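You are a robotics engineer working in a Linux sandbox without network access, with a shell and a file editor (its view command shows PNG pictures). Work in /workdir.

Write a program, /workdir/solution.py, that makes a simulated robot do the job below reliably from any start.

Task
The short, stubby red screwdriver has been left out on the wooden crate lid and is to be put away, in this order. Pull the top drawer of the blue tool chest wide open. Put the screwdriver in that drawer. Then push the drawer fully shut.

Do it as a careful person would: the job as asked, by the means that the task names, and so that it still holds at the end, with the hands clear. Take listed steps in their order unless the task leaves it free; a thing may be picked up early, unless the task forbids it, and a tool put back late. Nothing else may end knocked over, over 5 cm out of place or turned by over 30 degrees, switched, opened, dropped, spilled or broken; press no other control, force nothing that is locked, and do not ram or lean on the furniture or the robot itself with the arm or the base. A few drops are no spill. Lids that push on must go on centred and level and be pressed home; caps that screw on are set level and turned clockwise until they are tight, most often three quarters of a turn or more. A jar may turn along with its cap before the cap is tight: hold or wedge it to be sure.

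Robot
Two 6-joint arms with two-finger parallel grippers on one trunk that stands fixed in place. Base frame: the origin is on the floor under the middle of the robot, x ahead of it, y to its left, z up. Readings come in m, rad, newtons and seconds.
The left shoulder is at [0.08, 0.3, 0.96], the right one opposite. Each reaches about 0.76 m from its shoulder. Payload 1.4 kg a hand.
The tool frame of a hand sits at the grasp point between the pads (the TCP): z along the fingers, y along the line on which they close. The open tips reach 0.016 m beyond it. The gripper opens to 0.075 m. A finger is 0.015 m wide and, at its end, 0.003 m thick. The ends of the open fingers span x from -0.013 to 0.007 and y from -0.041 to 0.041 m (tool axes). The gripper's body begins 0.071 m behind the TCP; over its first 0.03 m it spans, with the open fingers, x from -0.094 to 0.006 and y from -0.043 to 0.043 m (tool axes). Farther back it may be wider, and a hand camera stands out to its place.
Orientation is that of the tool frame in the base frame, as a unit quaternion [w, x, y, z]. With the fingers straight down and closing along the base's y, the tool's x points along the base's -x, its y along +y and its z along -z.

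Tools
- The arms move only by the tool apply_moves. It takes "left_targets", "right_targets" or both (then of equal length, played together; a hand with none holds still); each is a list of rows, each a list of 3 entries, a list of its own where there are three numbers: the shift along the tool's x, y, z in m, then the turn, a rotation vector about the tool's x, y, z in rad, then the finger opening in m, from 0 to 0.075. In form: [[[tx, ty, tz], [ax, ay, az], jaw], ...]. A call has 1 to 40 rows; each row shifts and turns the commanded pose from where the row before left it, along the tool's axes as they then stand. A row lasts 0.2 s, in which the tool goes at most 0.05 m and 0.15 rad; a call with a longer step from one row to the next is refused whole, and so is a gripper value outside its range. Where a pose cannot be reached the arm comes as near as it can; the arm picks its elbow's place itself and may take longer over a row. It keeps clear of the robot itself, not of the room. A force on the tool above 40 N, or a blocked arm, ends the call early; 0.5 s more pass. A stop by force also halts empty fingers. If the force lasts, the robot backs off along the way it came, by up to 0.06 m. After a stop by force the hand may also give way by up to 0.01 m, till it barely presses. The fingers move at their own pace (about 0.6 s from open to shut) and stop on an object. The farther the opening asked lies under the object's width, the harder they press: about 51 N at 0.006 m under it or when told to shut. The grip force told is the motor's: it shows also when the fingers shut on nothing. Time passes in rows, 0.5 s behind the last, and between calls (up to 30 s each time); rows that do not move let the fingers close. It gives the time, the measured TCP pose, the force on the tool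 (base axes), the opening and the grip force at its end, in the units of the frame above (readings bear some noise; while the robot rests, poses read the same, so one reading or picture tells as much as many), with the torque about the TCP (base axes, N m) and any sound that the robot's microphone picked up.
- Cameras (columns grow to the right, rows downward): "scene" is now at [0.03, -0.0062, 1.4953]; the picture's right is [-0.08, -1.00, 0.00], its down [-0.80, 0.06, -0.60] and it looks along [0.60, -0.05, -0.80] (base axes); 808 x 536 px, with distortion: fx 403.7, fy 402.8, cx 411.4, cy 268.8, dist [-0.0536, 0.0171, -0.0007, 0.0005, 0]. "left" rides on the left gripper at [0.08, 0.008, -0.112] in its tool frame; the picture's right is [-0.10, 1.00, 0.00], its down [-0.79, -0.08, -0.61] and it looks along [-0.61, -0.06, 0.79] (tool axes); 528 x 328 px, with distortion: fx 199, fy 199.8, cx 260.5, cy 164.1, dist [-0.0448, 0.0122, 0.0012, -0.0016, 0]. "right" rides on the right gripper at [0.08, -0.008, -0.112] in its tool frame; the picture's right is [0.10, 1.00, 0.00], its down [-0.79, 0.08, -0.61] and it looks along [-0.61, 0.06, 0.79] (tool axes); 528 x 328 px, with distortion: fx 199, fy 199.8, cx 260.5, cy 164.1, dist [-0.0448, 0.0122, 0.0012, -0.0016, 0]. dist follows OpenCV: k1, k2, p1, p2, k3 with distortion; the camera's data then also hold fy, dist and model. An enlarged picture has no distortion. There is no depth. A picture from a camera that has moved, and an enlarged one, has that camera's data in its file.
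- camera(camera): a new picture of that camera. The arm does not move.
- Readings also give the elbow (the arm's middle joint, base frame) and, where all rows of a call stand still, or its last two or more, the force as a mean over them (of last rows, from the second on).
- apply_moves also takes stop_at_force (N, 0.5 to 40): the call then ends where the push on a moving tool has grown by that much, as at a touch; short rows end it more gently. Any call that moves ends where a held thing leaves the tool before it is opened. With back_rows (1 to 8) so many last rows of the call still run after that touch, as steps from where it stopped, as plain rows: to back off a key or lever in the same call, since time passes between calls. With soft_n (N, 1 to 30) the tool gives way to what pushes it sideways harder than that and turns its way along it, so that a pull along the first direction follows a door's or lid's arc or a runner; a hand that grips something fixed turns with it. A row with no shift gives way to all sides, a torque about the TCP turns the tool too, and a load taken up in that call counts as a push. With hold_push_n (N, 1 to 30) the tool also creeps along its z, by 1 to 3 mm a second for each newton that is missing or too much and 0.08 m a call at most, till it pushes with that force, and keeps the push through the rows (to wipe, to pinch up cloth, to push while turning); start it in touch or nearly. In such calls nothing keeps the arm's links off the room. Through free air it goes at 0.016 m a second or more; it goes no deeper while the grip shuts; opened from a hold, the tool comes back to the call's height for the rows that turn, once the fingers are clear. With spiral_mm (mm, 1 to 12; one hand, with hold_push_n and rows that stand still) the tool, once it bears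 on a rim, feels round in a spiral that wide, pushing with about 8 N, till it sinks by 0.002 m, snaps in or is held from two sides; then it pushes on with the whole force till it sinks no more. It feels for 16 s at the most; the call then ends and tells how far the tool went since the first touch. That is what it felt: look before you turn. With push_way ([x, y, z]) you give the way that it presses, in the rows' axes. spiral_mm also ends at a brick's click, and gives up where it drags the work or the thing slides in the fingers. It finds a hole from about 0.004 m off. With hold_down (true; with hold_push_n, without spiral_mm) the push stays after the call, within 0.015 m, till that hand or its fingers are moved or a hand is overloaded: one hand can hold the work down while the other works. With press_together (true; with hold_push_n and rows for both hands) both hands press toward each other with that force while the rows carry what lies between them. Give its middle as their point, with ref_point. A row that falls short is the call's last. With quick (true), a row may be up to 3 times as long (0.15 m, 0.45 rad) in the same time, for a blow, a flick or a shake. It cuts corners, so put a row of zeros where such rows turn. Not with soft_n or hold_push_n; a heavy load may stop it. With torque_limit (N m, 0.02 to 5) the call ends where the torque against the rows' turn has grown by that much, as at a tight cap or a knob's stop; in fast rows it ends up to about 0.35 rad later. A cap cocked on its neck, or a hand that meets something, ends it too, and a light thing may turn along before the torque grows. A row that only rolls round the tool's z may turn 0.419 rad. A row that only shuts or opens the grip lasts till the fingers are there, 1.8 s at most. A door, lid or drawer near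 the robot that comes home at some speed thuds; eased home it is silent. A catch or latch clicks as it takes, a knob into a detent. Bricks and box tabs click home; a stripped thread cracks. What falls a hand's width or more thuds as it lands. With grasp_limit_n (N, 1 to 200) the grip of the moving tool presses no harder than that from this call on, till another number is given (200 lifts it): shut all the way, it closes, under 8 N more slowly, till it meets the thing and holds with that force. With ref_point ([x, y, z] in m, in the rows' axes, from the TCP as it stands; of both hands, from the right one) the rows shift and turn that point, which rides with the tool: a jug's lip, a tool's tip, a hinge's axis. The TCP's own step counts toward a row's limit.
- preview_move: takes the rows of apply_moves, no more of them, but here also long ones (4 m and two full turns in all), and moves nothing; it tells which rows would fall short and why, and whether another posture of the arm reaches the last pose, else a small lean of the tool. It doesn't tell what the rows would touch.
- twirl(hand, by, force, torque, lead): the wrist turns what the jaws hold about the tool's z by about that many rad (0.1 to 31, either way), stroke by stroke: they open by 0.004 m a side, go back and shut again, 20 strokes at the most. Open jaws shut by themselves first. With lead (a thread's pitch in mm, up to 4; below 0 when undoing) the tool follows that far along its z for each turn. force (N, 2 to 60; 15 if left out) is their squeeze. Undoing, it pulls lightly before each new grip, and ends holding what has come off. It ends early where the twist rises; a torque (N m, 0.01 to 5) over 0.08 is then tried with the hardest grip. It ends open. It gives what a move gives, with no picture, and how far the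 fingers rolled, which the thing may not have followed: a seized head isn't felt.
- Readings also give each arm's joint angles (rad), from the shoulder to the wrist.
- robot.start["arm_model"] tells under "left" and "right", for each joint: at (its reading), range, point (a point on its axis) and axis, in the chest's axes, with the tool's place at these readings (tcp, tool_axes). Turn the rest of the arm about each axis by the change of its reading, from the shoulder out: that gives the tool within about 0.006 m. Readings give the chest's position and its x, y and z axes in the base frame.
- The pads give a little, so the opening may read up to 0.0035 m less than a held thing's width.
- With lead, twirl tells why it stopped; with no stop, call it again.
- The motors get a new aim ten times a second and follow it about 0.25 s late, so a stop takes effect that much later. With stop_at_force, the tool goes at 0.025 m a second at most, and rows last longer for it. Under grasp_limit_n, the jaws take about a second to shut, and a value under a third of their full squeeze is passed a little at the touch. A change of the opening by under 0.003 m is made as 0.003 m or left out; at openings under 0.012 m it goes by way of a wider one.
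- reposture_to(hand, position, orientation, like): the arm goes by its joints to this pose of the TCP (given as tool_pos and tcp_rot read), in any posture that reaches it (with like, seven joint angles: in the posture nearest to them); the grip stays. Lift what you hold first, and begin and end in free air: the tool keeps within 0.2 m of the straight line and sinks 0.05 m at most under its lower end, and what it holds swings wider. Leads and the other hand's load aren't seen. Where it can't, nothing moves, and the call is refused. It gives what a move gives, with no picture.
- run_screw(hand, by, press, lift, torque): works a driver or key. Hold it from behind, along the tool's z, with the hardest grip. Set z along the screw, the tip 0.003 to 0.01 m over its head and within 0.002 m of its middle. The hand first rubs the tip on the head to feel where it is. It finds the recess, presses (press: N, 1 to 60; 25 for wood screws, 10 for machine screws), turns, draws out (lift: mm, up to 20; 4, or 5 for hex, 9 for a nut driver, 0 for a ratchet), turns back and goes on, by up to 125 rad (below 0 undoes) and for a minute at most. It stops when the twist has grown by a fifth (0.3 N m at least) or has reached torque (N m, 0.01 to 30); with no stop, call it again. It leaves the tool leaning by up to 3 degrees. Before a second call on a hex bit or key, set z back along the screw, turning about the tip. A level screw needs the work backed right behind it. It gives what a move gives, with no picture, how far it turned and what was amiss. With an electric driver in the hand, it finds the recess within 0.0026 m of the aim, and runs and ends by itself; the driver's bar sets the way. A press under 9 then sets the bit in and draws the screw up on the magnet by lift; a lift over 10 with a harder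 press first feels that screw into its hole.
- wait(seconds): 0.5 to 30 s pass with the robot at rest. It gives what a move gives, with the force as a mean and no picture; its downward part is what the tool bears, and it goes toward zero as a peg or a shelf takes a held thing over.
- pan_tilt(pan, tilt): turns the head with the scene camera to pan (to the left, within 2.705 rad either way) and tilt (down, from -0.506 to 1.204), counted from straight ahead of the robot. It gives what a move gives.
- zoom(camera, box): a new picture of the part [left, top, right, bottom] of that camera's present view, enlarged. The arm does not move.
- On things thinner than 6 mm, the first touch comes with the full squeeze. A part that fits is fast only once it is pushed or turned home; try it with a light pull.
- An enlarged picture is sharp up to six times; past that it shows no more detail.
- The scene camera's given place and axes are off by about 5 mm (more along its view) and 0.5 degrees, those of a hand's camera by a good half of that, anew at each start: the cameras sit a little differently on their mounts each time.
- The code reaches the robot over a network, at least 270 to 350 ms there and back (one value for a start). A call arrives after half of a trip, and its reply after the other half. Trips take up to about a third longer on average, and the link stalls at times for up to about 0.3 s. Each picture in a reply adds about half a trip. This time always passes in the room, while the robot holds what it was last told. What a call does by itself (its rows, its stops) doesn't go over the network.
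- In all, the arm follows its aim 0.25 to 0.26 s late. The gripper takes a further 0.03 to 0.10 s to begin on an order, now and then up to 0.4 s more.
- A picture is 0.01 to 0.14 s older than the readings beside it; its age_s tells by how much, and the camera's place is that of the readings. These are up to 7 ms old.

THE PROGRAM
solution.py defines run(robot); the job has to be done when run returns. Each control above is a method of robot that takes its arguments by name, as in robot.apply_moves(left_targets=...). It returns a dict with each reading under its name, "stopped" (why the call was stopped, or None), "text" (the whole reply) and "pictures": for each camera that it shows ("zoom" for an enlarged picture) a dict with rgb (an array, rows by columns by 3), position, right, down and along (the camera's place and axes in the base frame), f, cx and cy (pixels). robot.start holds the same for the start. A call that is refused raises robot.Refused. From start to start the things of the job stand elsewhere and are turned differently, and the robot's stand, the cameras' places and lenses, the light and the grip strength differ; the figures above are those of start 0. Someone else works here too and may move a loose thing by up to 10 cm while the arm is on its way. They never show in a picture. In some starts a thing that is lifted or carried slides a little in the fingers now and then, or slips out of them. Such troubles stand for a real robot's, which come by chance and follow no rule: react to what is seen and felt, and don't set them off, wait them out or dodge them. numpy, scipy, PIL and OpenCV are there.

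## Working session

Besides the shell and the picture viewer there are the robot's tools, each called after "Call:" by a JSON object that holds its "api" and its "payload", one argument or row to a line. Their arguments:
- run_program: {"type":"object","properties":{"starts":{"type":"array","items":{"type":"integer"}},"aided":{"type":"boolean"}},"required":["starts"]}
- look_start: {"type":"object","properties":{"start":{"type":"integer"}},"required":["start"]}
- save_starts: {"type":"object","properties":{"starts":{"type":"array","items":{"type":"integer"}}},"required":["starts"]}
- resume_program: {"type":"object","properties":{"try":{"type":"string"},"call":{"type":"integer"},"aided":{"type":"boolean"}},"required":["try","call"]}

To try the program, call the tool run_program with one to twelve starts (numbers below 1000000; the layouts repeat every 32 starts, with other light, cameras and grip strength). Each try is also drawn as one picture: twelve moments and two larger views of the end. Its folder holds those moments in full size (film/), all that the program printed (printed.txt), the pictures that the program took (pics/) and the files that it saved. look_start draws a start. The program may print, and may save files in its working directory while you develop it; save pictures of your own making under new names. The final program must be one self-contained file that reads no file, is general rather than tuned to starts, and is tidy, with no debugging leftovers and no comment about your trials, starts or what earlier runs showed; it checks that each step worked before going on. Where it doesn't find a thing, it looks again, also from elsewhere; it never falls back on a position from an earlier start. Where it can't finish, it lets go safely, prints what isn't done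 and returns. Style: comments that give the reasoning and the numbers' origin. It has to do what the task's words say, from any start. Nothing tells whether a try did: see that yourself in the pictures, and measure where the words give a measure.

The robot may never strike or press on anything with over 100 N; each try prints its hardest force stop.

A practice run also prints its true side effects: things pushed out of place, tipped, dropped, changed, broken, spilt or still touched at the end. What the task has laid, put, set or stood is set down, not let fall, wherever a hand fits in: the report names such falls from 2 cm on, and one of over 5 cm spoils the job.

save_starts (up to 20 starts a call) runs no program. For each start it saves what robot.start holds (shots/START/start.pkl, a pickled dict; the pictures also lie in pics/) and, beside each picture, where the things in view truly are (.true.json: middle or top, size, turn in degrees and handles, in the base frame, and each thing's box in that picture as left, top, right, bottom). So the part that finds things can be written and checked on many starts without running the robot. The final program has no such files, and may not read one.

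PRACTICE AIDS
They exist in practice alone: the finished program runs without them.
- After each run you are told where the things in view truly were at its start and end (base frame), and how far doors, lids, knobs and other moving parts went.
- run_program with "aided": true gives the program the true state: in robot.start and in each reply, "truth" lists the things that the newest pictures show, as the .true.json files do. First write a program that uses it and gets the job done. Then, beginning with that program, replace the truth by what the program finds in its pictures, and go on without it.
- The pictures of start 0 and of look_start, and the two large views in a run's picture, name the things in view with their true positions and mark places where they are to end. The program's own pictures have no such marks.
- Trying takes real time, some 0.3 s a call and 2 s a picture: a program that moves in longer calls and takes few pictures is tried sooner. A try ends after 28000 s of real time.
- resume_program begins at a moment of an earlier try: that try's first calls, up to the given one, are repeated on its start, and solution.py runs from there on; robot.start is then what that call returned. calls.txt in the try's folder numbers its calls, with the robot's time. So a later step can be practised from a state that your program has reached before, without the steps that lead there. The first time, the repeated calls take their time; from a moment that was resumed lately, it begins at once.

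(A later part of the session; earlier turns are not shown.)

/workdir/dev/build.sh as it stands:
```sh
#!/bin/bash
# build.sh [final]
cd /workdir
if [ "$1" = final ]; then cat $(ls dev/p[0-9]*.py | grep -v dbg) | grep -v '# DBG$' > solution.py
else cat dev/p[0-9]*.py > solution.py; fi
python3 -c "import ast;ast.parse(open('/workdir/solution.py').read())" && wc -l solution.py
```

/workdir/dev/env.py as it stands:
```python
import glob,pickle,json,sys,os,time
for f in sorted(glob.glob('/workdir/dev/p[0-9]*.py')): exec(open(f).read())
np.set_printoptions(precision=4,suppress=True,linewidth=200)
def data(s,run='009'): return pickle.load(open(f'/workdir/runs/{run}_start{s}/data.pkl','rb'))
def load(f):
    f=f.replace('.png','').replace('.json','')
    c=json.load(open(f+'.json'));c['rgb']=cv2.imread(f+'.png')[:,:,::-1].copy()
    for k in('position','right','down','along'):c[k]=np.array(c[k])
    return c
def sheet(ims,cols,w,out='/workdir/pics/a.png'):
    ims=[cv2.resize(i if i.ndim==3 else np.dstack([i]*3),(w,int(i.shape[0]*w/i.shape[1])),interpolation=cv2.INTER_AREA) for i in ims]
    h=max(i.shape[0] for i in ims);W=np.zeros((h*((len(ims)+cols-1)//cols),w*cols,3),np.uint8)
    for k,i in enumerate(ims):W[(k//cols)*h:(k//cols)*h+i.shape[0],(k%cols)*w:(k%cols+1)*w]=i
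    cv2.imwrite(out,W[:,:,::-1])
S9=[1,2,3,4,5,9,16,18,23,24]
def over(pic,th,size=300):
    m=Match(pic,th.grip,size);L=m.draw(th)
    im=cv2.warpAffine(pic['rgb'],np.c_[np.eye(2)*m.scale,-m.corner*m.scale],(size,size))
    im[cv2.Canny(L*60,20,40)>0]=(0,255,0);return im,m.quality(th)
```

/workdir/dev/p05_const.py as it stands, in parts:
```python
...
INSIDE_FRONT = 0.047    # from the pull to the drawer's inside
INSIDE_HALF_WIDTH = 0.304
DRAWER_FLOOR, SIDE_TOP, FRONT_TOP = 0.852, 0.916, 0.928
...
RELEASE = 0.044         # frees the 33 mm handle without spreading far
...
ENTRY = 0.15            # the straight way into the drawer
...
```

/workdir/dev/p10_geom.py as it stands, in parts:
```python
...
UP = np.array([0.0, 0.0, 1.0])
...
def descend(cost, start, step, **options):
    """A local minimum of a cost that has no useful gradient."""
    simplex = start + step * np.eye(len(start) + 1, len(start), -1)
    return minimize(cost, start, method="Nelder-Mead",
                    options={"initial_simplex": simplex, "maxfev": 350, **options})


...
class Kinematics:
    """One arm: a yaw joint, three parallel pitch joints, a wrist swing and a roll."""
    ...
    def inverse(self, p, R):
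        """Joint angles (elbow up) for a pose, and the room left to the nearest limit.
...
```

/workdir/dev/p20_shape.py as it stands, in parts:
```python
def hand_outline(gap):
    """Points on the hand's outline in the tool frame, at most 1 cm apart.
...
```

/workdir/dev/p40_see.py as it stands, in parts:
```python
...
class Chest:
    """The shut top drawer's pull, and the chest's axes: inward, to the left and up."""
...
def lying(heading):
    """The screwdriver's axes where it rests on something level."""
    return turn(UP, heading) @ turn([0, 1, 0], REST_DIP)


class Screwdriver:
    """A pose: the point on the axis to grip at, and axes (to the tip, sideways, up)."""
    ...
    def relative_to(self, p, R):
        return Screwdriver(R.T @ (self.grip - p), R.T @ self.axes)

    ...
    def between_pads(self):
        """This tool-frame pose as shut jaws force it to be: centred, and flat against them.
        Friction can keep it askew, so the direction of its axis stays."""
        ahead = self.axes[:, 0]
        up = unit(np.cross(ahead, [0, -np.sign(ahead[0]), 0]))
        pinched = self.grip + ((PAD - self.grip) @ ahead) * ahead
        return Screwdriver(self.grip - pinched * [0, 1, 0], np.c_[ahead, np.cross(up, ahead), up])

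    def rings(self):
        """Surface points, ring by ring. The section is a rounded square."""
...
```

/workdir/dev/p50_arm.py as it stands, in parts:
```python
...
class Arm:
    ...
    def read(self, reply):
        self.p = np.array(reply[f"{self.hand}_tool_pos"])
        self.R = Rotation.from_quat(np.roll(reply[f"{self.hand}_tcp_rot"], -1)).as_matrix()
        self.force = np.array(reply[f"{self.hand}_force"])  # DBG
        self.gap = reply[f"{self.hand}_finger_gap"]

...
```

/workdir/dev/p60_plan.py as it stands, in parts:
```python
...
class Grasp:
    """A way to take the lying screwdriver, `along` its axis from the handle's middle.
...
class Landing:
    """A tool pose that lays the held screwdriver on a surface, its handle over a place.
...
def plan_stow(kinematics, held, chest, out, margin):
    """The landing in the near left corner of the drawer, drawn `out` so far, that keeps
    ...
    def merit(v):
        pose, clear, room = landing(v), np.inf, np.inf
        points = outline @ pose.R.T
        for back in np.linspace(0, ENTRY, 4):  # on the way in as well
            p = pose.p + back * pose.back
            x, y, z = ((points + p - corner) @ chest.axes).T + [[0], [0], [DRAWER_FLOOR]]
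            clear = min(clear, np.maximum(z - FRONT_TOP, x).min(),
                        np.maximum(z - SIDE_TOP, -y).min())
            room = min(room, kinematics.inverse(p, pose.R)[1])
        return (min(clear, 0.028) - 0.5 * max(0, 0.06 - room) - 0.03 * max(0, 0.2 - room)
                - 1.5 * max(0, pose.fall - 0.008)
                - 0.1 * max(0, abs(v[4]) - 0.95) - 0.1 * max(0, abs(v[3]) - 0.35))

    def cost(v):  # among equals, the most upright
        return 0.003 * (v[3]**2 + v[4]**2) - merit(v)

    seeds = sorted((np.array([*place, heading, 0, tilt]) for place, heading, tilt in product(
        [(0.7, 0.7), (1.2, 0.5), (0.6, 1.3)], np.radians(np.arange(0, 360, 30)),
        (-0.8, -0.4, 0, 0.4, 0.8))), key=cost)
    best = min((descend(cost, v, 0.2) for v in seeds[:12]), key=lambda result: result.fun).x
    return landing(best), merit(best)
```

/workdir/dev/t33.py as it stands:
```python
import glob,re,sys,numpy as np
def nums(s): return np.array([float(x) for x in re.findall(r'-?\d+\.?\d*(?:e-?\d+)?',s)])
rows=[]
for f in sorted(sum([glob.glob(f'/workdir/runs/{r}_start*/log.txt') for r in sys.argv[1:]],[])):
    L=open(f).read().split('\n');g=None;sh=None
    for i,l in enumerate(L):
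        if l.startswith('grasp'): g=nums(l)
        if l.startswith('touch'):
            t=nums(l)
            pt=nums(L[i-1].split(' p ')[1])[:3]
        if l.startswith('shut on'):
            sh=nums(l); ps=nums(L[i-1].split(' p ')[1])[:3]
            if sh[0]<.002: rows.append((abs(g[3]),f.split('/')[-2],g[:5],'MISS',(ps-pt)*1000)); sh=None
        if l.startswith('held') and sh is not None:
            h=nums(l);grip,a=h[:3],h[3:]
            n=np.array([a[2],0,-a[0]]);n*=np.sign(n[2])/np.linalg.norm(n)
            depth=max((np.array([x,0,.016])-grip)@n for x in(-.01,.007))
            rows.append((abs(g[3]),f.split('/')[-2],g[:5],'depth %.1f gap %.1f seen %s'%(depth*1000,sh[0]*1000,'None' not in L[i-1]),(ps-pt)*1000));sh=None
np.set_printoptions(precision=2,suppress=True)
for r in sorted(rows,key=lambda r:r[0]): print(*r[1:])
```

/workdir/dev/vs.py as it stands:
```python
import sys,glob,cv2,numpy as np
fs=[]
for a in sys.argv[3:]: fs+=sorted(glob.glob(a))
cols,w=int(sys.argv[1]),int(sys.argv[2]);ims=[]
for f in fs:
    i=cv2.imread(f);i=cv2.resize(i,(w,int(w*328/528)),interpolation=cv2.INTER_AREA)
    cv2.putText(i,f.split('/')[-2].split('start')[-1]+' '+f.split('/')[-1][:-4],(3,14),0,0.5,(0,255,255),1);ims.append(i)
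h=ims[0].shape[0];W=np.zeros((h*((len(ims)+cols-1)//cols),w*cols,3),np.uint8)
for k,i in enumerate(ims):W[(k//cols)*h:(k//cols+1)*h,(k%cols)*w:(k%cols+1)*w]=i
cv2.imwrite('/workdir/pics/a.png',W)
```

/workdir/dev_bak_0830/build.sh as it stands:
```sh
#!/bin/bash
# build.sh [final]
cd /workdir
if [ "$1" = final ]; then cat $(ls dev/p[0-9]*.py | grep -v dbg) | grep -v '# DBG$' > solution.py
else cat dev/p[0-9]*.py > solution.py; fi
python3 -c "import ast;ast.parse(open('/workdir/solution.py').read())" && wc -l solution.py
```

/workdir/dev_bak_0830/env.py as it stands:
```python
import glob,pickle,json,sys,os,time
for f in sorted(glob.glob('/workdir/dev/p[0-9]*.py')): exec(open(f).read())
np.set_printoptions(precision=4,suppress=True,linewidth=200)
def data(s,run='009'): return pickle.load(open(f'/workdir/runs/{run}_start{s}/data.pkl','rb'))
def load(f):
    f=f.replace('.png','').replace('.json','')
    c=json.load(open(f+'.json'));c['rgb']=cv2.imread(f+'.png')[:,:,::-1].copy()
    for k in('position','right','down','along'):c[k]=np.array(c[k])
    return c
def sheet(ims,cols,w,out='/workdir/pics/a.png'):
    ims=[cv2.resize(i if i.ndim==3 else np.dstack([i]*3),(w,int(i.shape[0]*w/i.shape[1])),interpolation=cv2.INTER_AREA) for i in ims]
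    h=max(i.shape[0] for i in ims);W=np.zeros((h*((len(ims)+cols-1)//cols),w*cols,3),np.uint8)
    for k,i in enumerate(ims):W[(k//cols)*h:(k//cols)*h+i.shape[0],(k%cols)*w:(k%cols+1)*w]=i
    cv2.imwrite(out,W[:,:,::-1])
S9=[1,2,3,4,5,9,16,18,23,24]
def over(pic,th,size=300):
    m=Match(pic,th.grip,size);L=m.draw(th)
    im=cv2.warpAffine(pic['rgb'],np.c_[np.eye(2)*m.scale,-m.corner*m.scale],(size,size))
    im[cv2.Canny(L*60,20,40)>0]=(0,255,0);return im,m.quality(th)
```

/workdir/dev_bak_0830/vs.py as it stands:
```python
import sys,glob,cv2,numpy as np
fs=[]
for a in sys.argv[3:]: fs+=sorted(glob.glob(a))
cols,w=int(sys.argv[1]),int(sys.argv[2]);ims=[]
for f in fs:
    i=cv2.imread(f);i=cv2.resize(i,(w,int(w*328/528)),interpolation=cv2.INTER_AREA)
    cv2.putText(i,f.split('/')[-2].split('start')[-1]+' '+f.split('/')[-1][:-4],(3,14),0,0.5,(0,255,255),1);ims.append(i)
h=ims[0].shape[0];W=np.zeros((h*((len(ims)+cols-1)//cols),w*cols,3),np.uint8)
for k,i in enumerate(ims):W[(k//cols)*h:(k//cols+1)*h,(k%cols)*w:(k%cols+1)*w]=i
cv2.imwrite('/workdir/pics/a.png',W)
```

```bash
cd /workdir; cat > dev/t36.py <<'E'
exec(open('/workdir/dev/env.py').read())
note=lambda *a:0
st=pickle.load(open('/workdir/shots/0/start.pkl','rb'))
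K=Kinematics(st,'left')
print('lengths',K.lengths,'shoulder',K.shoulder,'base',K.base,'range',K.range,'centre',K.centre_in_tool)
th=Screwdriver(np.array([.6,.4,.8165]),lying(0))
def study(held,chest,need,out=.375):
    corner = chest.pull + chest.axes @ [INSIDE_FRONT - out, INSIDE_HALF_WIDTH, 0]
    corner[2] = DRAWER_FLOOR
    outline = np.vstack([hand_outline(RELEASE), held.rings()[:, ::4].reshape(-1, 3)])
    def landing(v): return Landing(held, corner + 0.1 * (v[0] * chest.inward - v[1] * chest.left), *v[2:])
    def parts(v):
        pose, clear, room = landing(v), np.inf, np.inf
        points = outline @ pose.R.T
        for back in np.linspace(0, ENTRY, 4):
            p = pose.p + back * pose.back
            x, y, z = ((points + p - corner) @ chest.axes).T + [[0], [0], [DRAWER_FLOOR]]
            clear = min(clear, np.maximum(z - FRONT_TOP, x).min(), np.maximum(z - SIDE_TOP, -y).min())
            q,r=K.inverse(p, pose.R)
            room=min(room,(q-K.range[:,0]).min(),(K.range[:,1]-q).min())
            if back==0: q0=q
        bend=q0[2]-K.flat[2]+K.slopes[1]-K.slopes[0]
        u,f=K.lengths[:2]
        spare=u+f-np.sqrt(u*u+f*f+2*u*f*np.cos(bend))
        if K.inverse(pose.p,pose.R)[1]<0 and spare<1e-4: spare=K.inverse(pose.p,pose.R)[1]/10
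        return clear,room,spare,pose
    def merit(v):
        clear,room,spare,pose=parts(v)
        return (min(clear, 0.028) - 0.5 * max(0, 0.06 - room) - 5*max(0,need-spare)
                - 1.5 * max(0, pose.fall - 0.008)
                - 0.1 * max(0, abs(v[4]) - 0.95) - 0.1 * max(0, abs(v[3]) - 0.35))
    cost=lambda v:0.003 * (v[3]**2 + v[4]**2) - merit(v)
    seeds = sorted((np.array([*place, heading, 0, tilt]) for place, heading, tilt in product(
        [(0.7, 0.7), (1.2, 0.5), (0.6, 1.3)], np.radians(np.arange(0, 360, 30)),
        (-0.8, -0.4, 0, 0.4, 0.8))), key=cost)
    res=sorted((descend(cost, v, 0.2) for v in seeds[:16]),key=lambda r:r.fun)
    best=min((descend(cost,descend(cost,r.x,.1).x,.05) for r in res[:4]),key=lambda r:r.fun).x
    c,r,s,pose=parts(best)
    return 'clear %5.1f room %.2f spare %4.1f fall %4.1f v %s z %s'%(c*1000,r,s*1000,pose.fall*1000,np.round(best,2),np.round(pose.R[:,2],2))
for flip,lean in ((0,0),(0,20),(180,0),(180,20)):
    g=Grasp(th,*np.radians([flip,0,lean,0]),0)
    held=th.relative_to(g.p+.002*UP,g.R).between_pads()
    for need in (.006,.015,.025):
        print(flip,lean,need,study(held,Chest(np.array([.798,-.36,.912]),0),need),flush=True)
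E
python3 dev/t36.py
```

```text
lengths [0.264  0.2522 0.074 ] shoulder [ 0.02   -0.0001  0.0409] base [0.0598 0.3    0.9192] range [[-2.5831  3.0194]
 [-1.5359  2.0595]
 [ 0.0349  3.0543]
 [-1.5359  1.5359]
 [ 0.0349  3.1067]
 [-2.0595  2.0595]] centre [-0.044   0.     -0.1664]
0 0 0.006 clear  12.6 room 0.51 spare  6.0 fall  7.7 v [ 1.41  0.59  4.51 -0.19  0.83] z [ 0.67 -0.33 -0.66]
0 0 0.015 clear   7.2 room 0.69 spare 15.0 fall  7.3 v [ 1.2   0.56  4.63 -0.35  0.72] z [ 0.59 -0.39 -0.7 ]
0 0 0.025 clear   4.3 room 0.83 spare 25.0 fall  8.1 v [ 1.22  0.39  4.77 -0.33  0.8 ] z [ 0.7  -0.28 -0.66]
0 20 0.006 clear  13.0 room 0.51 spare  6.0 fall  7.7 v [1.34 0.48 4.62 0.16 0.82] z [ 0.7  -0.25 -0.67]
0 20 0.015 clear   9.7 room 0.69 spare 15.0 fall  8.1 v [1.39 0.55 4.52 0.15 0.86] z [ 0.69 -0.34 -0.64]
0 20 0.025 clear   4.0 room 0.76 spare 25.1 fall  5.7 v [ 0.96  0.44  4.71 -0.1   0.59] z [ 0.5  -0.43 -0.75]
180 0 0.006 clear  10.9 room 0.51 spare  6.0 fall  7.9 v [ 1.49  0.83  1.07  0.2  -0.85] z [ 0.55 -0.52 -0.65]
180 0 0.015 clear   7.1 room 0.34 spare 15.0 fall  8.2 v [ 1.56  0.9   0.62 -0.13 -0.91] z [ 0.57 -0.56 -0.61]
180 0 0.025 clear   3.1 room 0.57 spare 25.0 fall  8.1 v [ 1.46  0.75  0.99  0.09 -0.92] z [ 0.61 -0.51 -0.6 ]
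180 20 0.006 clear  11.6 room 0.44 spare  6.0 fall  8.2 v [ 1.61  1.02  0.8  -0.3  -0.95] z [ 0.55 -0.6  -0.58]
180 20 0.015 clear   5.1 room 0.57 spare 15.0 fall  7.6 v [ 0.88  1.48  3.87 -0.35  0.91] z [ 0.52 -0.59 -0.61]
180 20 0.025 clear   4.5 room 0.63 spare 25.0 fall  8.6 v [ 1.48  0.77  1.08 -0.2  -0.94] z [ 0.63 -0.51 -0.58]
```

```bash
cd /workdir; python3 - <<'E'
import re
s=open('dev/p60_plan.py').read()
old='''        return (min(clear, 0.028) - 0.5 * max(0, 0.06 - room) - 0.03 * max(0, 0.2 - room)
'''
new='''        # The command runs up to 8 mm ahead of the hand, and one that straightens the elbow
        # makes the hand bounce. So 18 mm of the arm's length are best left unused.
        return (min(clear, 0.028) - 0.4 * max(0, 0.06 - room) - 0.1 * max(0, 0.18 - room)
'''
assert old in s
s=s.replace(old,new)
old='''    best = min((descend(cost, v, 0.2) for v in seeds[:12]), key=lambda result: result.fun).x
    return landing(best), merit(best)
'''
new='''    for count, step in ((12, 0.2), (3, 0.1)):  # the best few are worth a second descent
        seeds = sorted((descend(cost, v, step).x for v in seeds[:count]), key=cost)
    return landing(seeds[0]), merit(seeds[0])
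'''
assert old in s
s=s.replace(old,new)
open('dev/p60_plan.py','w').write(s)
E
cat > dev/t37.py <<'E'
exec(open('/workdir/dev/env.py').read())
note=lambda *a:0
st=pickle.load(open('/workdir/shots/0/start.pkl','rb'))
K=Kinematics(st,'left')
th=Screwdriver(np.array([.6,.4,.8165]),lying(0))
for x,y in ((.798,-.36),(.798,-.26),(.798,-.42)):
  for flip,lean,tilt,along in ((0,0,0,0),(0,20,0,0),(0,40,0,0),(0,0,25,0),(180,0,0,0),(180,20,0,0),(180,35,0,.05)):
    g=Grasp(th,*np.radians([flip,0,lean,tilt]),along)
    held=th.relative_to(g.p+.002*UP,g.R).between_pads()
    t=time.process_time()
    L,m=plan_stow(K,held,Chest(np.array([x,y,.912]),0),.375,0)
    print(y,flip,lean,tilt,along,'merit %.1f room %.3f fall %.1f'%(m*1000,K.inverse(L.p,L.R)[1],L.fall*1000),L.p,L.R[:,2],'%.1fs'%(time.process_time()-t),flush=True)
E
python3 dev/t37.py
```

```text
-0.36 0 0 0 0 merit 8.3 room 0.180 fall 8.3 [ 0.6004 -0.0995  0.8821] [ 0.7471 -0.2594 -0.6119] 3.1s
-0.36 0 20 0 0 merit 6.3 room 0.180 fall 5.4 [ 0.5641 -0.0939  0.8802] [ 0.5073 -0.4007 -0.7629] 3.5s
-0.36 0 40 0 0 merit 7.0 room 0.180 fall 7.6 [ 0.5646 -0.0954  0.8823] [ 0.5036 -0.4135 -0.7585] 3.5s
-0.36 0 0 25 0 merit 8.8 room 0.182 fall 7.8 [ 0.5974 -0.0949  0.8821] [ 0.7592 -0.2238 -0.6112] 3.2s
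-0.36 180 0 0 0 merit 5.7 room 0.180 fall 8.3 [ 0.6185 -0.1469  0.8823] [ 0.4847 -0.6389 -0.5974] 3.1s
-0.36 180 20 0 0 merit 5.4 room 0.180 fall 8.5 [ 0.6121 -0.1382  0.8822] [ 0.5007 -0.6166 -0.6075] 2.8s
-0.36 180 35 0 0.05 merit 6.3 room 0.180 fall 1.6 [ 0.5631 -0.0965  0.881 ] [ 0.4877 -0.4239 -0.7631] 3.1s
-0.26 0 0 0 0 merit 28.0 room 0.201 fall 4.8 [ 0.5999 -0.0102  0.8803] [ 0.558  -0.2036 -0.8045] 3.4s
-0.26 0 20 0 0 merit 28.0 room 0.209 fall 4.9 [ 0.5987 -0.0087  0.8803] [ 0.5636 -0.1926 -0.8033] 3.2s
-0.26 0 40 0 0 merit 17.5 room 0.260 fall 14.0 [ 0.5834 -0.0117  0.8893] [ 0.4935 -0.299  -0.8167] 3.5s
-0.26 0 0 25 0 merit 28.0 room 0.205 fall 4.2 [ 0.5986 -0.009   0.8803] [ 0.5602 -0.1956 -0.8049] 3.5s
-0.26 180 0 0 0 merit 28.0 room 0.182 fall 6.0 [ 0.6391 -0.0504  0.8811] [ 0.5613 -0.3937 -0.7279] 4.0s
-0.26 180 20 0 0 merit 26.5 room 0.180 fall 6.4 [ 0.6383 -0.059   0.8811] [ 0.6144 -0.3733 -0.695 ] 3.3s
-0.26 180 35 0 0.05 merit 28.0 room 0.226 fall 3.0 [ 0.5914 -0.0142  0.8887] [ 0.536  -0.258  -0.8038] 3.2s
-0.42 0 0 0 0 merit -10.8 room 0.180 fall 8.3 [ 0.5702 -0.1451  0.8822] [ 0.6315 -0.4343 -0.6423] 3.5s
-0.42 0 20 0 0 merit -5.7 room 0.180 fall 7.5 [ 0.5572 -0.1474  0.8814] [ 0.573  -0.4733 -0.6691] 3.2s
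-0.42 0 40 0 0 merit -5.6 room 0.180 fall 7.5 [ 0.5571 -0.1468  0.8814] [ 0.5766 -0.4686 -0.6693] 3.0s
-0.42 0 0 25 0 merit -9.4 room 0.180 fall 8.5 [ 0.5722 -0.1532  0.8824] [ 0.6763 -0.4292 -0.5987] 3.2s
-0.42 180 0 0 0 merit -10.9 room 0.180 fall 8.8 [ 0.5268 -0.2292  0.8822] [ 0.5469 -0.6085 -0.575 ] 2.9s
-0.42 180 20 0 0 merit -10.0 room 0.180 fall 9.1 [ 0.5803 -0.17    0.8824] [ 0.5912 -0.5652 -0.5754] 3.3s
-0.42 180 35 0 0.05 merit -6.7 room 0.183 fall 6.0 [ 0.5452 -0.1506  0.8807] [ 0.4901 -0.523  -0.6974] 2.8s
```

```bash
cd /workdir; dev/build.sh
```

```text
1185 solution.py
```

Call:
{"api": "run_program", "payload": {
  "starts": [64,68,70,76,80,96,102,108]
}}

```text
start 64: the program ran to its end; ended at 152 s after 88 calls; force stops 0; side effects: none; picture: runs/020_start64/film.png
truly, at the start (base frame, m): top tool chest drawer middle [0.961, -0.36, 0.872], slid to 0.0 (shut 0.0, open 0.375); stubby screwdriver middle [0.67, 0.364, 0.816], turned -82.0 degrees; adjustable spanner middle [0.64, 0.639, 0.808], turned -65.0 degrees; steel parts dish middle [0.78, 0.509, 0.821], turned -90.0 degrees
truly, at the end (base frame, m): top tool chest drawer middle [0.961, -0.36, 0.872], slid to 0.0001 (shut 0.0, open 0.375); stubby screwdriver middle [0.975, -0.121, 0.869], turned -114.0 degrees; adjustable spanner middle [0.64, 0.639, 0.808], turned -65.0 degrees; steel parts dish middle [0.78, 0.509, 0.821], turned -90.0 degrees
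truly, parts that move: top tool chest drawer slides from 0 (shut) to 375 (open) mm: 0 at the start, 0 to 375 on the way, 0.1 at the end; second tool chest drawer slides from 0 (shut) to 375 (open) mm: 0 at the start, 0 to 0 on the way, 0 at the end; third tool chest drawer slides from 0 (shut) to 375 (open) mm: 0 at the start, 0 to 0 on the way, 0 at the end; fourth tool chest drawer slides from 0 (shut) to 375 (open) mm: 0 at the start, 0 to 0 on the way, 0 at the end; bronze bush slides from 0 (shut) to 12 (open) mm: 0 at the start, 0 to 0 on the way, 0 at the end; press button slides from 0 (shut) to 6 (open) mm: -0 at the start, -0 to -0 on the way, -0 at the end; press ram slides from 0 (shut) to 60 (open) mm: -0 at the start, -0 to -0 on the way, -0 at the end
The screwdriver is in the top drawer, and the drawer is shut.

start 68: the program ran to its end; ended at 160 s after 93 calls; force stops 0; side effects: none; picture: runs/020_start68/film.png
truly, at the start (base frame, m): top tool chest drawer middle [0.961, -0.36, 0.872], slid to 0.0 (shut 0.0, open 0.375); stubby screwdriver middle [0.699, 0.373, 0.816], turned -106.0 degrees; adjustable spanner middle [0.64, 0.65, 0.808], turned -65.0 degrees; steel parts dish middle [0.78, 0.52, 0.821], turned -90.0 degrees
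truly, at the end (base frame, m): top tool chest drawer middle [0.961, -0.36, 0.872], slid to 0.0004 (shut 0.0, open 0.375); stubby screwdriver middle [0.934, -0.144, 0.869], turned -102.0 degrees; adjustable spanner middle [0.64, 0.65, 0.808], turned -65.0 degrees; steel parts dish middle [0.78, 0.52, 0.821], turned -90.0 degrees
truly, parts that move: top tool chest drawer slides from 0 (shut) to 375 (open) mm: 0 at the start, 0 to 375 on the way, 0.4 at the end; second tool chest drawer slides from 0 (shut) to 375 (open) mm: 0 at the start, 0 to 0 on the way, 0 at the end; third tool chest drawer slides from 0 (shut) to 375 (open) mm: 0 at the start, 0 to 0 on the way, 0 at the end; fourth tool chest drawer slides from 0 (shut) to 375 (open) mm: 0 at the start, 0 to 0 on the way, 0 at the end; bronze bush slides from 0 (shut) to 12 (open) mm: 0 at the start, 0 to 0 on the way, 0 at the end; press button slides from 0 (shut) to 6 (open) mm: -0 at the start, -0 to -0 on the way, -0 at the end; press ram slides from 0 (shut) to 60 (open) mm: -0 at the start, -0 to -0 on the way, -0 at the end; pressure knob turns from 0 (shut) to 270 (open) degrees: 0 at the start, 0 to 0 on the way, 0 at the end
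The screwdriver is in the top drawer, and the drawer is shut.

start 70: the program ran to its end; ended at 165 s after 89 calls; force stops 0; side effects: none; picture: runs/020_start70/film.png
truly, at the start (base frame, m): top tool chest drawer middle [0.961, -0.36, 0.872], slid to 0.0 (shut 0.0, open 0.375); adjustable spanner middle [0.64, 0.647, 0.808], turned -65.0 degrees; steel parts dish middle [0.78, 0.517, 0.821], turned -90.0 degrees
truly, at the end (base frame, m): top tool chest drawer middle [0.961, -0.36, 0.872], slid to 0.0005 (shut 0.0, open 0.375); stubby screwdriver middle [0.981, -0.127, 0.868], turned -119.0 degrees; adjustable spanner middle [0.64, 0.647, 0.808], turned -65.0 degrees; steel parts dish middle [0.78, 0.517, 0.821], turned -90.0 degrees
truly, parts that move: top tool chest drawer slides from 0 (shut) to 375 (open) mm: 0 at the start, 0 to 375 on the way, 0.5 at the end; second tool chest drawer slides from 0 (shut) to 375 (open) mm: 0 at the start, 0 to 0 on the way, 0 at the end; third tool chest drawer slides from 0 (shut) to 375 (open) mm: 0 at the start, 0 to 0 on the way, 0 at the end; fourth tool chest drawer slides from 0 (shut) to 375 (open) mm: 0 at the start, 0 to 0 on the way, 0 at the end; bronze bush slides from 0 (shut) to 12 (open) mm: 0 at the start, 0 to 0 on the way, 0 at the end; press button slides from 0 (shut) to 6 (open) mm: -0 at the start, -0 to -0 on the way, -0 at the end; press ram slides from 0 (shut) to 60 (open) mm: -0 at the start, -0 to -0 on the way, -0 at the end
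The screwdriver is in the top drawer, and the drawer is shut.

start 76: the program ran to its end; ended at 161 s after 90 calls; force stops 0; side effects: none; picture: runs/020_start76/film.png
truly, at the start (base frame, m): top tool chest drawer middle [0.961, -0.36, 0.872], slid to 0.0 (shut 0.0, open 0.375); stubby screwdriver middle [0.662, 0.379, 0.816], turned 71.0 degrees; adjustable spanner middle [0.683, 0.61, 0.808], turned -65.0 degrees
truly, at the end (base frame, m): top tool chest drawer middle [0.961, -0.36, 0.872], slid to 0.0001 (shut 0.0, open 0.375); stubby screwdriver middle [0.944, -0.119, 0.869], turned -70.0 degrees; top tool chest drawer inside top [1.051, -0.36, 0.852], turned -90.0 degrees; adjustable spanner middle [0.683, 0.61, 0.808], turned -65.0 degrees
truly, parts that move: top tool chest drawer slides from 0 (shut) to 375 (open) mm: 0 at the start, 0 to 375 on the way, 0.1 at the end; second tool chest drawer slides from 0 (shut) to 375 (open) mm: 0 at the start, 0 to 0 on the way, 0 at the end; third tool chest drawer slides from 0 (shut) to 375 (open) mm: 0 at the start, 0 to 0 on the way, 0 at the end; fourth tool chest drawer slides from 0 (shut) to 375 (open) mm: 0 at the start, 0 to 0 on the way, 0 at the end; bronze bush slides from 0 (shut) to 12 (open) mm: 0 at the start, 0 to 0 on the way, 0 at the end; press button slides from 0 (shut) to 6 (open) mm: -0 at the start, -0 to -0 on the way, -0 at the end; press ram slides from 0 (shut) to 60 (open) mm: -0 at the start, -0 to -0 on the way, -0 at the end
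The screwdriver is in the top drawer, and the drawer is shut.

start 80: the program ran to its end; ended at 164 s after 94 calls; force stops 0; side effects: none; picture: runs/020_start80/film.png
truly, at the start (base frame, m): top tool chest drawer middle [0.961, -0.36, 0.872], slid to 0.0 (shut 0.0, open 0.375); stubby screwdriver middle [0.747, 0.319, 0.816], turned -162.0 degrees; adjustable spanner middle [0.685, 0.61, 0.808], turned -65.0 degrees
truly, at the end (base frame, m): top tool chest drawer middle [0.961, -0.36, 0.872], slid to 0.0001 (shut 0.0, open 0.375); stubby screwdriver middle [0.942, -0.114, 0.869], turned 99.0 degrees; adjustable spanner middle [0.685, 0.61, 0.808], turned -65.0 degrees
truly, parts that move: top tool chest drawer slides from 0 (shut) to 375 (open) mm: 0 at the start, 0 to 375 on the way, 0.1 at the end; second tool chest drawer slides from 0 (shut) to 375 (open) mm: 0 at the start, 0 to 0 on the way, 0 at the end; third tool chest drawer slides from 0 (shut) to 375 (open) mm: 0 at the start, 0 to 0 on the way, 0 at the end; fourth tool chest drawer slides from 0 (shut) to 375 (open) mm: 0 at the start, 0 to 0 on the way, 0 at the end; bronze bush slides from 0 (shut) to 12 (open) mm: 0 at the start, 0 to 0 on the way, 0 at the end; press button slides from 0 (shut) to 6 (open) mm: -0 at the start, -0 to -0 on the way, -0 at the end; press ram slides from 0 (shut) to 60 (open) mm: -0 at the start, -0 to -0 on the way, -0 at the end
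The screwdriver is in the top drawer, and the drawer is shut.

start 96: the program ran to its end; ended at 158 s after 88 calls; force stops 0; side effects: none; picture: runs/020_start96/film.png
truly, at the start (base frame, m): top tool chest drawer middle [0.961, -0.36, 0.872], slid to 0.0 (shut 0.0, open 0.375); stubby screwdriver middle [0.67, 0.364, 0.816], turned -82.0 degrees; adjustable spanner middle [0.64, 0.639, 0.808], turned -65.0 degrees; steel parts dish middle [0.78, 0.509, 0.821], turned -90.0 degrees
truly, at the end (base frame, m): top tool chest drawer middle [0.961, -0.36, 0.872], slid to 0.0001 (shut 0.0, open 0.375); stubby screwdriver middle [0.986, -0.118, 0.869], turned -109.0 degrees; adjustable spanner middle [0.64, 0.639, 0.808], turned -65.0 degrees; steel parts dish middle [0.78, 0.509, 0.821], turned -90.0 degrees
truly, parts that move: top tool chest drawer slides from 0 (shut) to 375 (open) mm: 0 at the start, 0 to 375 on the way, 0.1 at the end; second tool chest drawer slides from 0 (shut) to 375 (open) mm: 0 at the start, 0 to 0 on the way, 0 at the end; third tool chest drawer slides from 0 (shut) to 375 (open) mm: 0 at the start, 0 to 0 on the way, 0 at the end; fourth tool chest drawer slides from 0 (shut) to 375 (open) mm: 0 at the start, 0 to 0 on the way, 0 at the end; bronze bush slides from 0 (shut) to 12 (open) mm: 0 at the start, 0 to 0 on the way, 0 at the end; press button slides from 0 (shut) to 6 (open) mm: -0 at the start, -0 to -0 on the way, -0 at the end; press ram slides from 0 (shut) to 60 (open) mm: -0 at the start, -0 to -0 on the way, -0 at the end
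The screwdriver is in the top drawer, and the drawer is shut.

start 102: the program ran to its end; ended at 165 s after 88 calls; force stops 0; side effects: none; picture: runs/020_start102/film.png
truly, at the start (base frame, m): top tool chest drawer middle [0.961, -0.36, 0.872], slid to 0.0 (shut 0.0, open 0.375); adjustable spanner middle [0.64, 0.647, 0.808], turned -65.0 degrees; steel parts dish middle [0.78, 0.517, 0.821], turned -90.0 degrees
truly, at the end (base frame, m): top tool chest drawer middle [0.961, -0.36, 0.872], slid to 0.0001 (shut 0.0, open 0.375); stubby screwdriver middle [1.018, -0.158, 0.866], turned -133.0 degrees; adjustable spanner middle [0.64, 0.647, 0.808], turned -65.0 degrees; steel parts dish middle [0.78, 0.517, 0.821], turned -90.0 degrees
truly, parts that move: top tool chest drawer slides from 0 (shut) to 375 (open) mm: 0 at the start, 0 to 375 on the way, 0.1 at the end; second tool chest drawer slides from 0 (shut) to 375 (open) mm: 0 at the start, 0 to 0 on the way, 0 at the end; third tool chest drawer slides from 0 (shut) to 375 (open) mm: 0 at the start, 0 to 0 on the way, 0 at the end; fourth tool chest drawer slides from 0 (shut) to 375 (open) mm: 0 at the start, 0 to 0 on the way, 0 at the end; bronze bush slides from 0 (shut) to 12 (open) mm: 0 at the start, 0 to 0 on the way, 0 at the end; press button slides from 0 (shut) to 6 (open) mm: -0 at the start, -0 to -0 on the way, -0 at the end; press ram slides from 0 (shut) to 60 (open) mm: -0 at the start, -0 to -0 on the way, -0 at the end
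The screwdriver is in the top drawer, and the drawer is shut.

start 108: the program ran to its end; ended at 171 s after 101 calls; force stops 0; side effects: none; picture: runs/020_start108/film.png
truly, at the start (base frame, m): top tool chest drawer middle [0.961, -0.36, 0.872], slid to 0.0 (shut 0.0, open 0.375); stubby screwdriver middle [0.662, 0.379, 0.816], turned 71.0 degrees; adjustable spanner middle [0.683, 0.61, 0.808], turned -65.0 degrees
truly, at the end (base frame, m): top tool chest drawer middle [0.961, -0.36, 0.872], slid to 0.0002 (shut 0.0, open 0.375); stubby screwdriver middle [0.955, -0.137, 0.869], turned -72.0 degrees; adjustable spanner middle [0.683, 0.61, 0.808], turned -65.0 degrees
truly, parts that move: top tool chest drawer slides from 0 (shut) to 375 (open) mm: 0 at the start, 0 to 375 on the way, 0.2 at the end; second tool chest drawer slides from 0 (shut) to 375 (open) mm: 0 at the start, 0 to 0 on the way, 0 at the end; third tool chest drawer slides from 0 (shut) to 375 (open) mm: 0 at the start, 0 to 0 on the way, 0 at the end; fourth tool chest drawer slides from 0 (shut) to 375 (open) mm: 0 at the start, 0 to 0 on the way, 0 at the end; bronze bush slides from 0 (shut) to 12 (open) mm: 0 at the start, 0 to 0 on the way, 0 at the end; press button slides from 0 (shut) to 6 (open) mm: -0 at the start, -0 to -0 on the way, -0 at the end; press ram slides from 0 (shut) to 60 (open) mm: -0 at the start, -0 to -0 on the way, -0 at the end
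The screwdriver is in the top drawer, and the drawer is shut.
```

```bash
cd /workdir; for d in runs/020_*; do echo == $d; awk '/^stow/{f=1} /^red near/{f=0} f' $d/log.txt | grep -v "^hand\|^held" | awk '{if($1=="l") printf "%s ", $6; else print "\n"$0}' | cut -c1-200; echo; done; python3 dev/t33.py 020
```

```text
== runs/020_start102

stow 0.0091 [ 0.6122 -0.1025  0.8821] [ 0.6745 -0.379  -0.6336] fall 0.0072 room 0.1800 0.5255
0.9938] -0.0655 -0.0933 -0.0989 -0.1043 -0.1119 -0.1132 -0.1139 -0.114 -0.1141 
floor True [  1.2 -11.6  12.4]
-0.114 -0.114 -0.0694 0.9517] 

== runs/020_start108

stow 0.0046 [ 0.5576 -0.098   0.8813] [ 0.4844 -0.4164 -0.7694] fall 0.0096 room 0.1803 0.2351
-0.054 -0.0812 -0.0917 -0.0952 -0.0971 -0.0989 -0.0998 -0.0998 -0.1007 -0.1017 -0.1018 -0.1018 -0.1017 -0.1013 -0.1024 -0.1019 
floor True [ 7.7 -3.9 -6.2]
-0.1026 -0.1006 -0.0565 0.9525] 

== runs/020_start64

stow 0.0129 [ 0.5904 -0.1003  0.8819] [ 0.6844 -0.2957 -0.6665] fall 0.0034 room 0.1800 0.4205
-0.0728 -0.0928 -0.0968 -0.0981 -0.0997 -0.1011 -0.1017 -0.1034 -0.104 
floor True [ 3.3 -3.7  9.6]
-0.1038 -0.1042 -0.0752 0.949 

== runs/020_start68

stow 0.0075 [ 0.5552 -0.0983  0.8827] [ 0.5519 -0.3392 -0.7618] fall 0.0034 room 0.1800 0.2392
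-0.0657 -0.0852 -0.0941 -0.096 -0.0968 -0.0967 -0.097 -0.098 -0.0983 -0.0985 
floor True [ 3.4 -0.2  1.6]
-0.0985 -0.097 -0.0665 0.9528] 

== runs/020_start70

stow 0.0104 [ 0.5909 -0.1031  0.882 ] [ 0.6972 -0.2913 -0.655 ] fall 0.0043 room 0.1796 0.4369
1.007 -0.0718 -0.0932 -0.098 -0.1013 -0.1034 -0.1038 -0.1041 -0.1044 -0.1052 
floor True [ 3.8 -2.1 13.8]
-0.1039 -0.1053 -0.0749 0.9537] 

== runs/020_start76

stow 0.0006 [ 0.5503 -0.0891  0.8804] [ 0.4514 -0.4244 -0.7849] fall 0.0087 room 0.1800 0.1905
-0.0461 -0.0723 -0.0838 -0.0856 -0.089 -0.0894 -0.0893 -0.0888 -0.0896 -0.0897 -0.0901 -0.09 -0.09 
floor True [ 0.9 -0.9 -6.1]
-0.0908 -0.0907 -0.0489 0.9526] 

== runs/020_start80

stow 0.0046 [ 0.5456 -0.0939  0.886 ] [ 0.4968 -0.3748 -0.7828] fall 0.0023 room 0.1800 0.1823
-0.0564 -0.0806 -0.0893 -0.0889 -0.0938 -0.0941 -0.0949 -0.0947 -0.094 -0.0939 -0.0933 -0.0935 -0.0942 -0.095 -0.0953 -0.0955 
floor True [  6.6  -1.6 -10.4]
-0.0949 -0.0955 -0.0568 0.9498] 

== runs/020_start96

stow 0.0096 [ 0.5994 -0.0934  0.8821] [ 0.7239 -0.2636 -0.6375] fall 0.0069 room 0.1800 0.4549
-0.0681 -0.0866 -0.0915 -0.0904 -0.0945 -0.0946 -0.0946 -0.0963 -0.0967 
floor True [ 5.1 -3.3  5.7]
-0.0963 -0.0961 -0.0697 0.9515] 

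020_start108 [  0. -15.  40.   0.   0.] depth 15.9 gap 38.4 seen True [2.  9.  1.9]
020_start76 [  0. -15.  35.  -5.   0.] depth 15.8 gap 37.4 seen True [-4.8  4.5 -1.5]
020_start80 [180.     0.    45.    -5.     0.06] depth 9.6 gap 5.0 seen False [ 1.   4.  -0.6]
020_start102 [  0.   0.   0. -20.   0.] depth 6.8 gap 34.0 seen True [-0.9 -0.1 -3.9]
020_start70 [  0.   0.   0. -20.   0.] depth 2.8 gap 34.2 seen True [-0.6 -1.  -4.3]
020_start64 [ 0.  0.  0. 25.  0.] depth 1.8 gap 34.6 seen True [-0.6  0.1 -5. ]
020_start96 [ 0.  0.  0. 25.  0.] depth 6.2 gap 35.0 seen True [ 1.3  2.5 -4.9]
020_start68 [ 0.  0.  0. 30.  0.] depth 1.4 gap 34.7 seen True [ 4.7  0.4 -2. ]
```

```bash
cd /workdir; for s in 102 70 64 80; do echo == $s; awk '/^stow/{f=1} /^red near/{f=0} f' runs/020_start$s/log.txt | sed 's/  */ /g' | cut -c1-150; done; python3 dev/vs.py 3 420 'runs/020_start102/film/*' ; ls runs/020_start102/film runs/020_start102/pics
```

```text
== 102
stow 0.0091 [ 0.6122 -0.1025 0.8821] [ 0.6745 -0.379 -0.6336] fall 0.0072 room 0.1800 0.5255
 l t106 p [0.5757 0.0275 0.9938] lag [-33. -90.9 15.4] F [ 6. -3.6 2.1] gap 0.0340 
 l t108 p [ 0.537 -0.0655 1.002 ] lag [5.7 2.1 7.2] F [-0.9 1.4 -0.1] gap 0.0340 
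hand sees [ 0.5439 -0.0655 0.9942] [-0.4 0.5 -1.2] [-111. 8.] 0.8143
held [ 0.0038 -0.0001 0.0096] [-0.9993 0.0186 0.0321]
 l t113 p [ 0.5771 -0.0933 0.9291] lag [12. 3.8 5.4] F [-7.4 6.9 -0.4] gap 0.0340 
 l t114 p [ 0.6009 -0.0989 0.9264] lag [ 9.4 8.1 -3.5] F [-8. 5.4 -1. ] gap 0.0340 
 l t116 p [ 0.6066 -0.1043 0.924 ] lag [ 8. 13.8 -22.7] F [-2.6 0.4 3.8] gap 0.0340 
 l t118 p [ 0.6113 -0.1119 0.8972] lag [ 9. 23.3 -27.8] F [-6.2 2.9 4.8] gap 0.0340 
 l t119 p [ 0.6119 -0.1132 0.896 ] lag [ 8.4 24.6 -29.6] F [-1.4 -1.6 4.7] gap 0.0340 
 l t120 p [ 0.6129 -0.1139 0.895 ] lag [ 7.4 25.3 -31.6] F [ 2.1 -4.1 4.8] gap 0.0340 
 l t121 p [ 0.6132 -0.114 0.8946] lag [ 7.1 25.4 -34.2] F [-0.3 -4.2 4.8] gap 0.0340 
 l t122 p [ 0.6134 -0.1141 0.8945] lag [ 6.9 25.5 -37.1] F [-1.5 -2.3 7.1] gap 0.0340 
floor True [ 1.2 -11.6 12.4]
 l t123 p [ 0.6134 -0.114 0.895 ] lag [ 6.9 25.4 -28.6] F [-5.8 2. 3.1] gap 0.0340 
 l t125 p [ 0.616 -0.114 0.8991] lag [ 4.3 25.4 -32.7] F [-3.5 0.5 2.3] gap 0.0449 
 l t130 p [ 0.5403 -0.0694 1.0021] lag [2.4 6. 7.1] F [ 5.5 -4.6 0.1] gap 0.0451 
 l t138 p [0.3557 0.4597 0.9517] lag [ 2.6 3.2 -1.7] F [-2.5 -1.1 -0.2] gap 0.0451 
== 70
stow 0.0104 [ 0.5909 -0.1031 0.882 ] [ 0.6972 -0.2913 -0.655 ] fall 0.0043 room 0.1796 0.4369
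 l t107 p [0.5575 0.0116 1.007 ] lag [-38. -84.9 3.5] F [ 6.3 -3.5 2.8] gap 0.0342 
 l t109 p [ 0.5167 -0.0718 1.0119] lag [ 2.8 -1.5 -1.4] F [-1.1 3.2 -0.9] gap 0.0342 
hand sees [ 0.5274 -0.0729 1.003 ] [1. 0.1 0.4] [-105. 9.] 0.7913
held [ 0.0031 -0.0002 0.0136] [-0.999 0.0441 0.0051]
 l t114 p [ 0.5588 -0.0932 0.9361] lag [ 8.3 0.1 -1.3] F [-7.5 6.9 -1.5] gap 0.0342 
 l t115 p [ 0.5793 -0.098 0.9202] lag [ 5.6 0.9 -3.8] F [-2.6 1.9 0.3] gap 0.0342 
 l t116 p [ 0.5822 -0.1013 0.9034] lag [ 7.1 2.1 -2.4] F [-7.1 5.9 -0.5] gap 0.0342 
 l t118 p [ 0.5923 -0.1034 0.8959] lag [ 5.6 2.4 -6.4] F [-8.1 6.7 -0.6] gap 0.0342 
 l t119 p [ 0.5929 -0.1038 0.8957] lag [ 5. 2.8 -9.2] F [-6.6 6. -0.8] gap 0.0342 
 l t120 p [ 0.5933 -0.1041 0.8957] lag [ 4.6 3.1 -12.2] F [-2.9 1.8 1.7] gap 0.0342 
 l t121 p [ 0.5934 -0.1044 0.8957] lag [ 4.5 3.4 -15.2] F [-2.3 1. 1.8] gap 0.0342 
 l t122 p [ 0.5947 -0.1052 0.8958] lag [ 3.2 4.2 -18.3] F [ 2.2 -4. 1.5] gap 0.0342 
floor True [ 3.8 -2.1 13.8]
 l t124 p [ 0.5931 -0.1039 0.8958] lag [ 4.8 2.9 -9.3] F [-9.9 8.9 0.1] gap 0.0342 
 l t125 p [ 0.5968 -0.1053 0.9017] lag [ 1.1 4.3 -15.2] F [-4.7 5.7 0.3] gap 0.0452 
 l t130 p [ 0.5207 -0.0749 1.0101] lag [-1.2 1.6 0.4] F [ 4.4 -3.3 -0.2] gap 0.0452 
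 l t137 p [0.3596 0.4609 0.9537] lag [-1.1 2. -3.7] F [-1.3 -2.2 2.4] gap 0.0452 
== 64
stow 0.0129 [ 0.5904 -0.1003 0.8819] [ 0.6844 -0.2957 -0.6665] fall 0.0034 room 0.1800 0.4205
 l t99 p [ 0.5151 -0.0728 0.9949] lag [ 5.4 2.7 16.3] F [ 4.9 -6.1 0. ] gap 0.0346 
hand sees [ 0.5242 -0.0729 0.9825] [-1.6 0.6 -1.8] [-104. -0.] 0.7761
held [0.0041 0.0002 0.0147] [-0.9911 -0.0498 0.1234]
 l t103 p [ 0.5557 -0.0928 0.9319] lag [11.4 2.6 3.1] F [-7. 7.6 -1.7] gap 0.0346 
 l t104 p [ 0.58 -0.0968 0.9204] lag [7.8 5.1 0.5] F [-9.5 8.7 -2.3] gap 0.0346 
 l t106 p [ 0.5824 -0.0981 0.9086] lag [ 8.8 6. -3.2] F [ 0.1 -1.2 1. ] gap 0.0346 
 l t107 p [ 0.5882 -0.0997 0.8914] lag [11. 5.4 -2.7] F [-7. 6.4 -0.4] gap 0.0346 
 l t108 p [ 0.5899 -0.1011 0.8918] lag [ 9.3 6.8 -6.1] F [ 1.6 -2.5 0. ] gap 0.0346 
 l t109 p [ 0.5908 -0.1017 0.8915] lag [ 8.4 7.4 -8.8] F [-1.6 0.8 1.8] gap 0.0346 
 l t110 p [ 0.5928 -0.1034 0.8919] lag [ 6.4 9.1 -12.2] F [ 6. -7.3 2.8] gap 0.0346 
 l t111 p [ 0.5937 -0.104 0.8915] lag [ 5.5 9.7 -14.8] F [ 0.2 -2.4 3.1] gap 0.0346 
floor True [ 3.3 -3.7 9.6]
 l t112 p [ 0.5937 -0.1038 0.8922] lag [ 5.5 9.5 -6.5] F [ 2. -3.1 1.2] gap 0.0346 
 l t114 p [ 0.5963 -0.1042 0.896 ] lag [ 2.9 9.9 -10.3] F [-0.1 -0.1 2.4] gap 0.0456 
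 l t118 p [ 0.5193 -0.0752 1.0055] lag [1.2 5.1 5.7] F [ 8.3 -8.7 2.1] gap 0.0456 
 l t126 p [0.3568 0.4593 0.949 ] lag [1.5 3.6 1. ] F [-3.6 -4.1 -1.5] gap 0.0456 
== 80
stow 0.0046 [ 0.5456 -0.0939 0.886 ] [ 0.4968 -0.3748 -0.7828] fall 0.0023 room 0.1800 0.1823
 l t99 p [ 0.4938 -0.0564 1.026 ] lag [ 2.7 -0.4 14.4] F [-0.8 -0.2 -3.2] gap 0.0050 
hand sees None None None None
held [-0.0496 -0.0013 0.044 ] [ 0.8183 0.022 -0.5744]
 l t104 p [ 0.5207 -0.0806 0.962 ] lag [ 8.5 -0.9 -2.8] F [-7.9 7.1 -3. ] gap 0.0050 
 l t105 p [ 0.5382 -0.0893 0.9394] lag [ 6.1 1.9 -1.3] F [-8.6 6.9 -2.2] gap 0.0050 
 l t106 p [ 0.5396 -0.0889 0.9286] lag [ 7.2 0.7 -2.6] F [-4.8 3.7 -1.3] gap 0.0050 
 l t108 p [ 0.5453 -0.0938 0.911 ] lag [ 7.5 0.6 -0.1] F [-9.3 7.5 -2.9] gap 0.0050 
 l t109 p [ 0.5461 -0.0941 0.9089] lag [ 6.7 0.9 -1. ] F [ 6.6 -6.1 2.4] gap 0.0050 
 l t110 p [ 0.5463 -0.0949 0.9073] lag [ 6.5 1.7 -2.4] F [-3. 1.9 1.2] gap 0.0050 
 l t111 p [ 0.5474 -0.0947 0.9071] lag [ 5.4 1.5 -5.2] F [10.3 -8.5 4.2] gap 0.0050 
 l t112 p [ 0.5485 -0.094 0.9042] lag [ 4.3 0.8 -5.3] F [ 5.6 -6.2 3.3] gap 0.0050 
 l t113 p [ 0.5492 -0.0939 0.901 ] lag [ 3.6 0.7 -5.1] F [ 6.5 -5.6 1.9] gap 0.0051 
 l t114 p [ 0.55 -0.0933 0.8973] lag [ 2.8 0.1 -4.4] F [ 4. -3.2 2.3] gap 0.0051 
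 l t115 p [ 0.5512 -0.0935 0.8961] lag [ 1.6 0.3 -6.2] F [ 2.5 -2.8 2.8] gap 0.0051 
 l t116 p [ 0.5512 -0.0942 0.8954] lag [ 1.6 1. -8.5] F [ 6.2 -4.2 1.9] gap 0.0051 
 l t117 p [ 0.5517 -0.095 0.8947] lag [ 1.1 1.8 -10.8] F [ 6.1 -5.7 3.1] gap 0.0051 
 l t118 p [ 0.552 -0.0953 0.8938] lag [ 0.8 2.1 -12.9] F [ 7.8 -5.2 3.3] gap 0.0050 
 l t120 p [ 0.5522 -0.0955 0.8932] lag [ 0.6 2.3 -15.3] F [ 6.3 -4.4 4.5] gap 0.0050 
floor True [ 6.6 -1.6 -10.4]
 l t121 p [ 0.5524 -0.0949 0.8936] lag [ 0.4 1.7 -6.7] F [-3.8 4. -0.4] gap 0.0050 
 l t122 p [ 0.5514 -0.0955 0.895 ] lag [ 1.4 2.3 -8.1] F [-2. 0.8 0.1] gap 0.0161 
 l t127 p [ 0.4958 -0.0568 1.0359] lag [ 0.7 -0. 4.5] F [-3.7 3.8 -3.5] gap 0.0161 
 l t134 p [0.3594 0.4625 0.9498] lag [-1.1 0.4 0.2] F [1.4 1.4 1.1] gap 0.0161 
runs/020_start102/film:
00_0s.png
01_11s.png
02_26s.png
03_48s.png
04_60s.png
05_72s.png
06_84s.png
07_106s.png
08_120s.png
09_146s.png
10_163s.png
11_165s.png

runs/020_start102/pics:
000_left.json
000_left.png
000_right.json
000_right.png
000_scene.json
000_scene.png
005_scene.json
005_scene.png
006_zoom.json
006_zoom.png
046_scene.json
046_scene.png
047_zoom.json
047_zoom.png
050_left.json
050_left.png
051_zoom.json
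051_zoom.png
063_left.json
063_left.png
064_zoom.json
064_zoom.png
069_left.json
069_left.png
070_zoom.json
070_zoom.png
074_left.json
074_left.png
075_zoom.json
075_zoom.png
090_left.json
090_left.png
107_scene.json
107_scene.png
108_zoom.json
108_zoom.png
```

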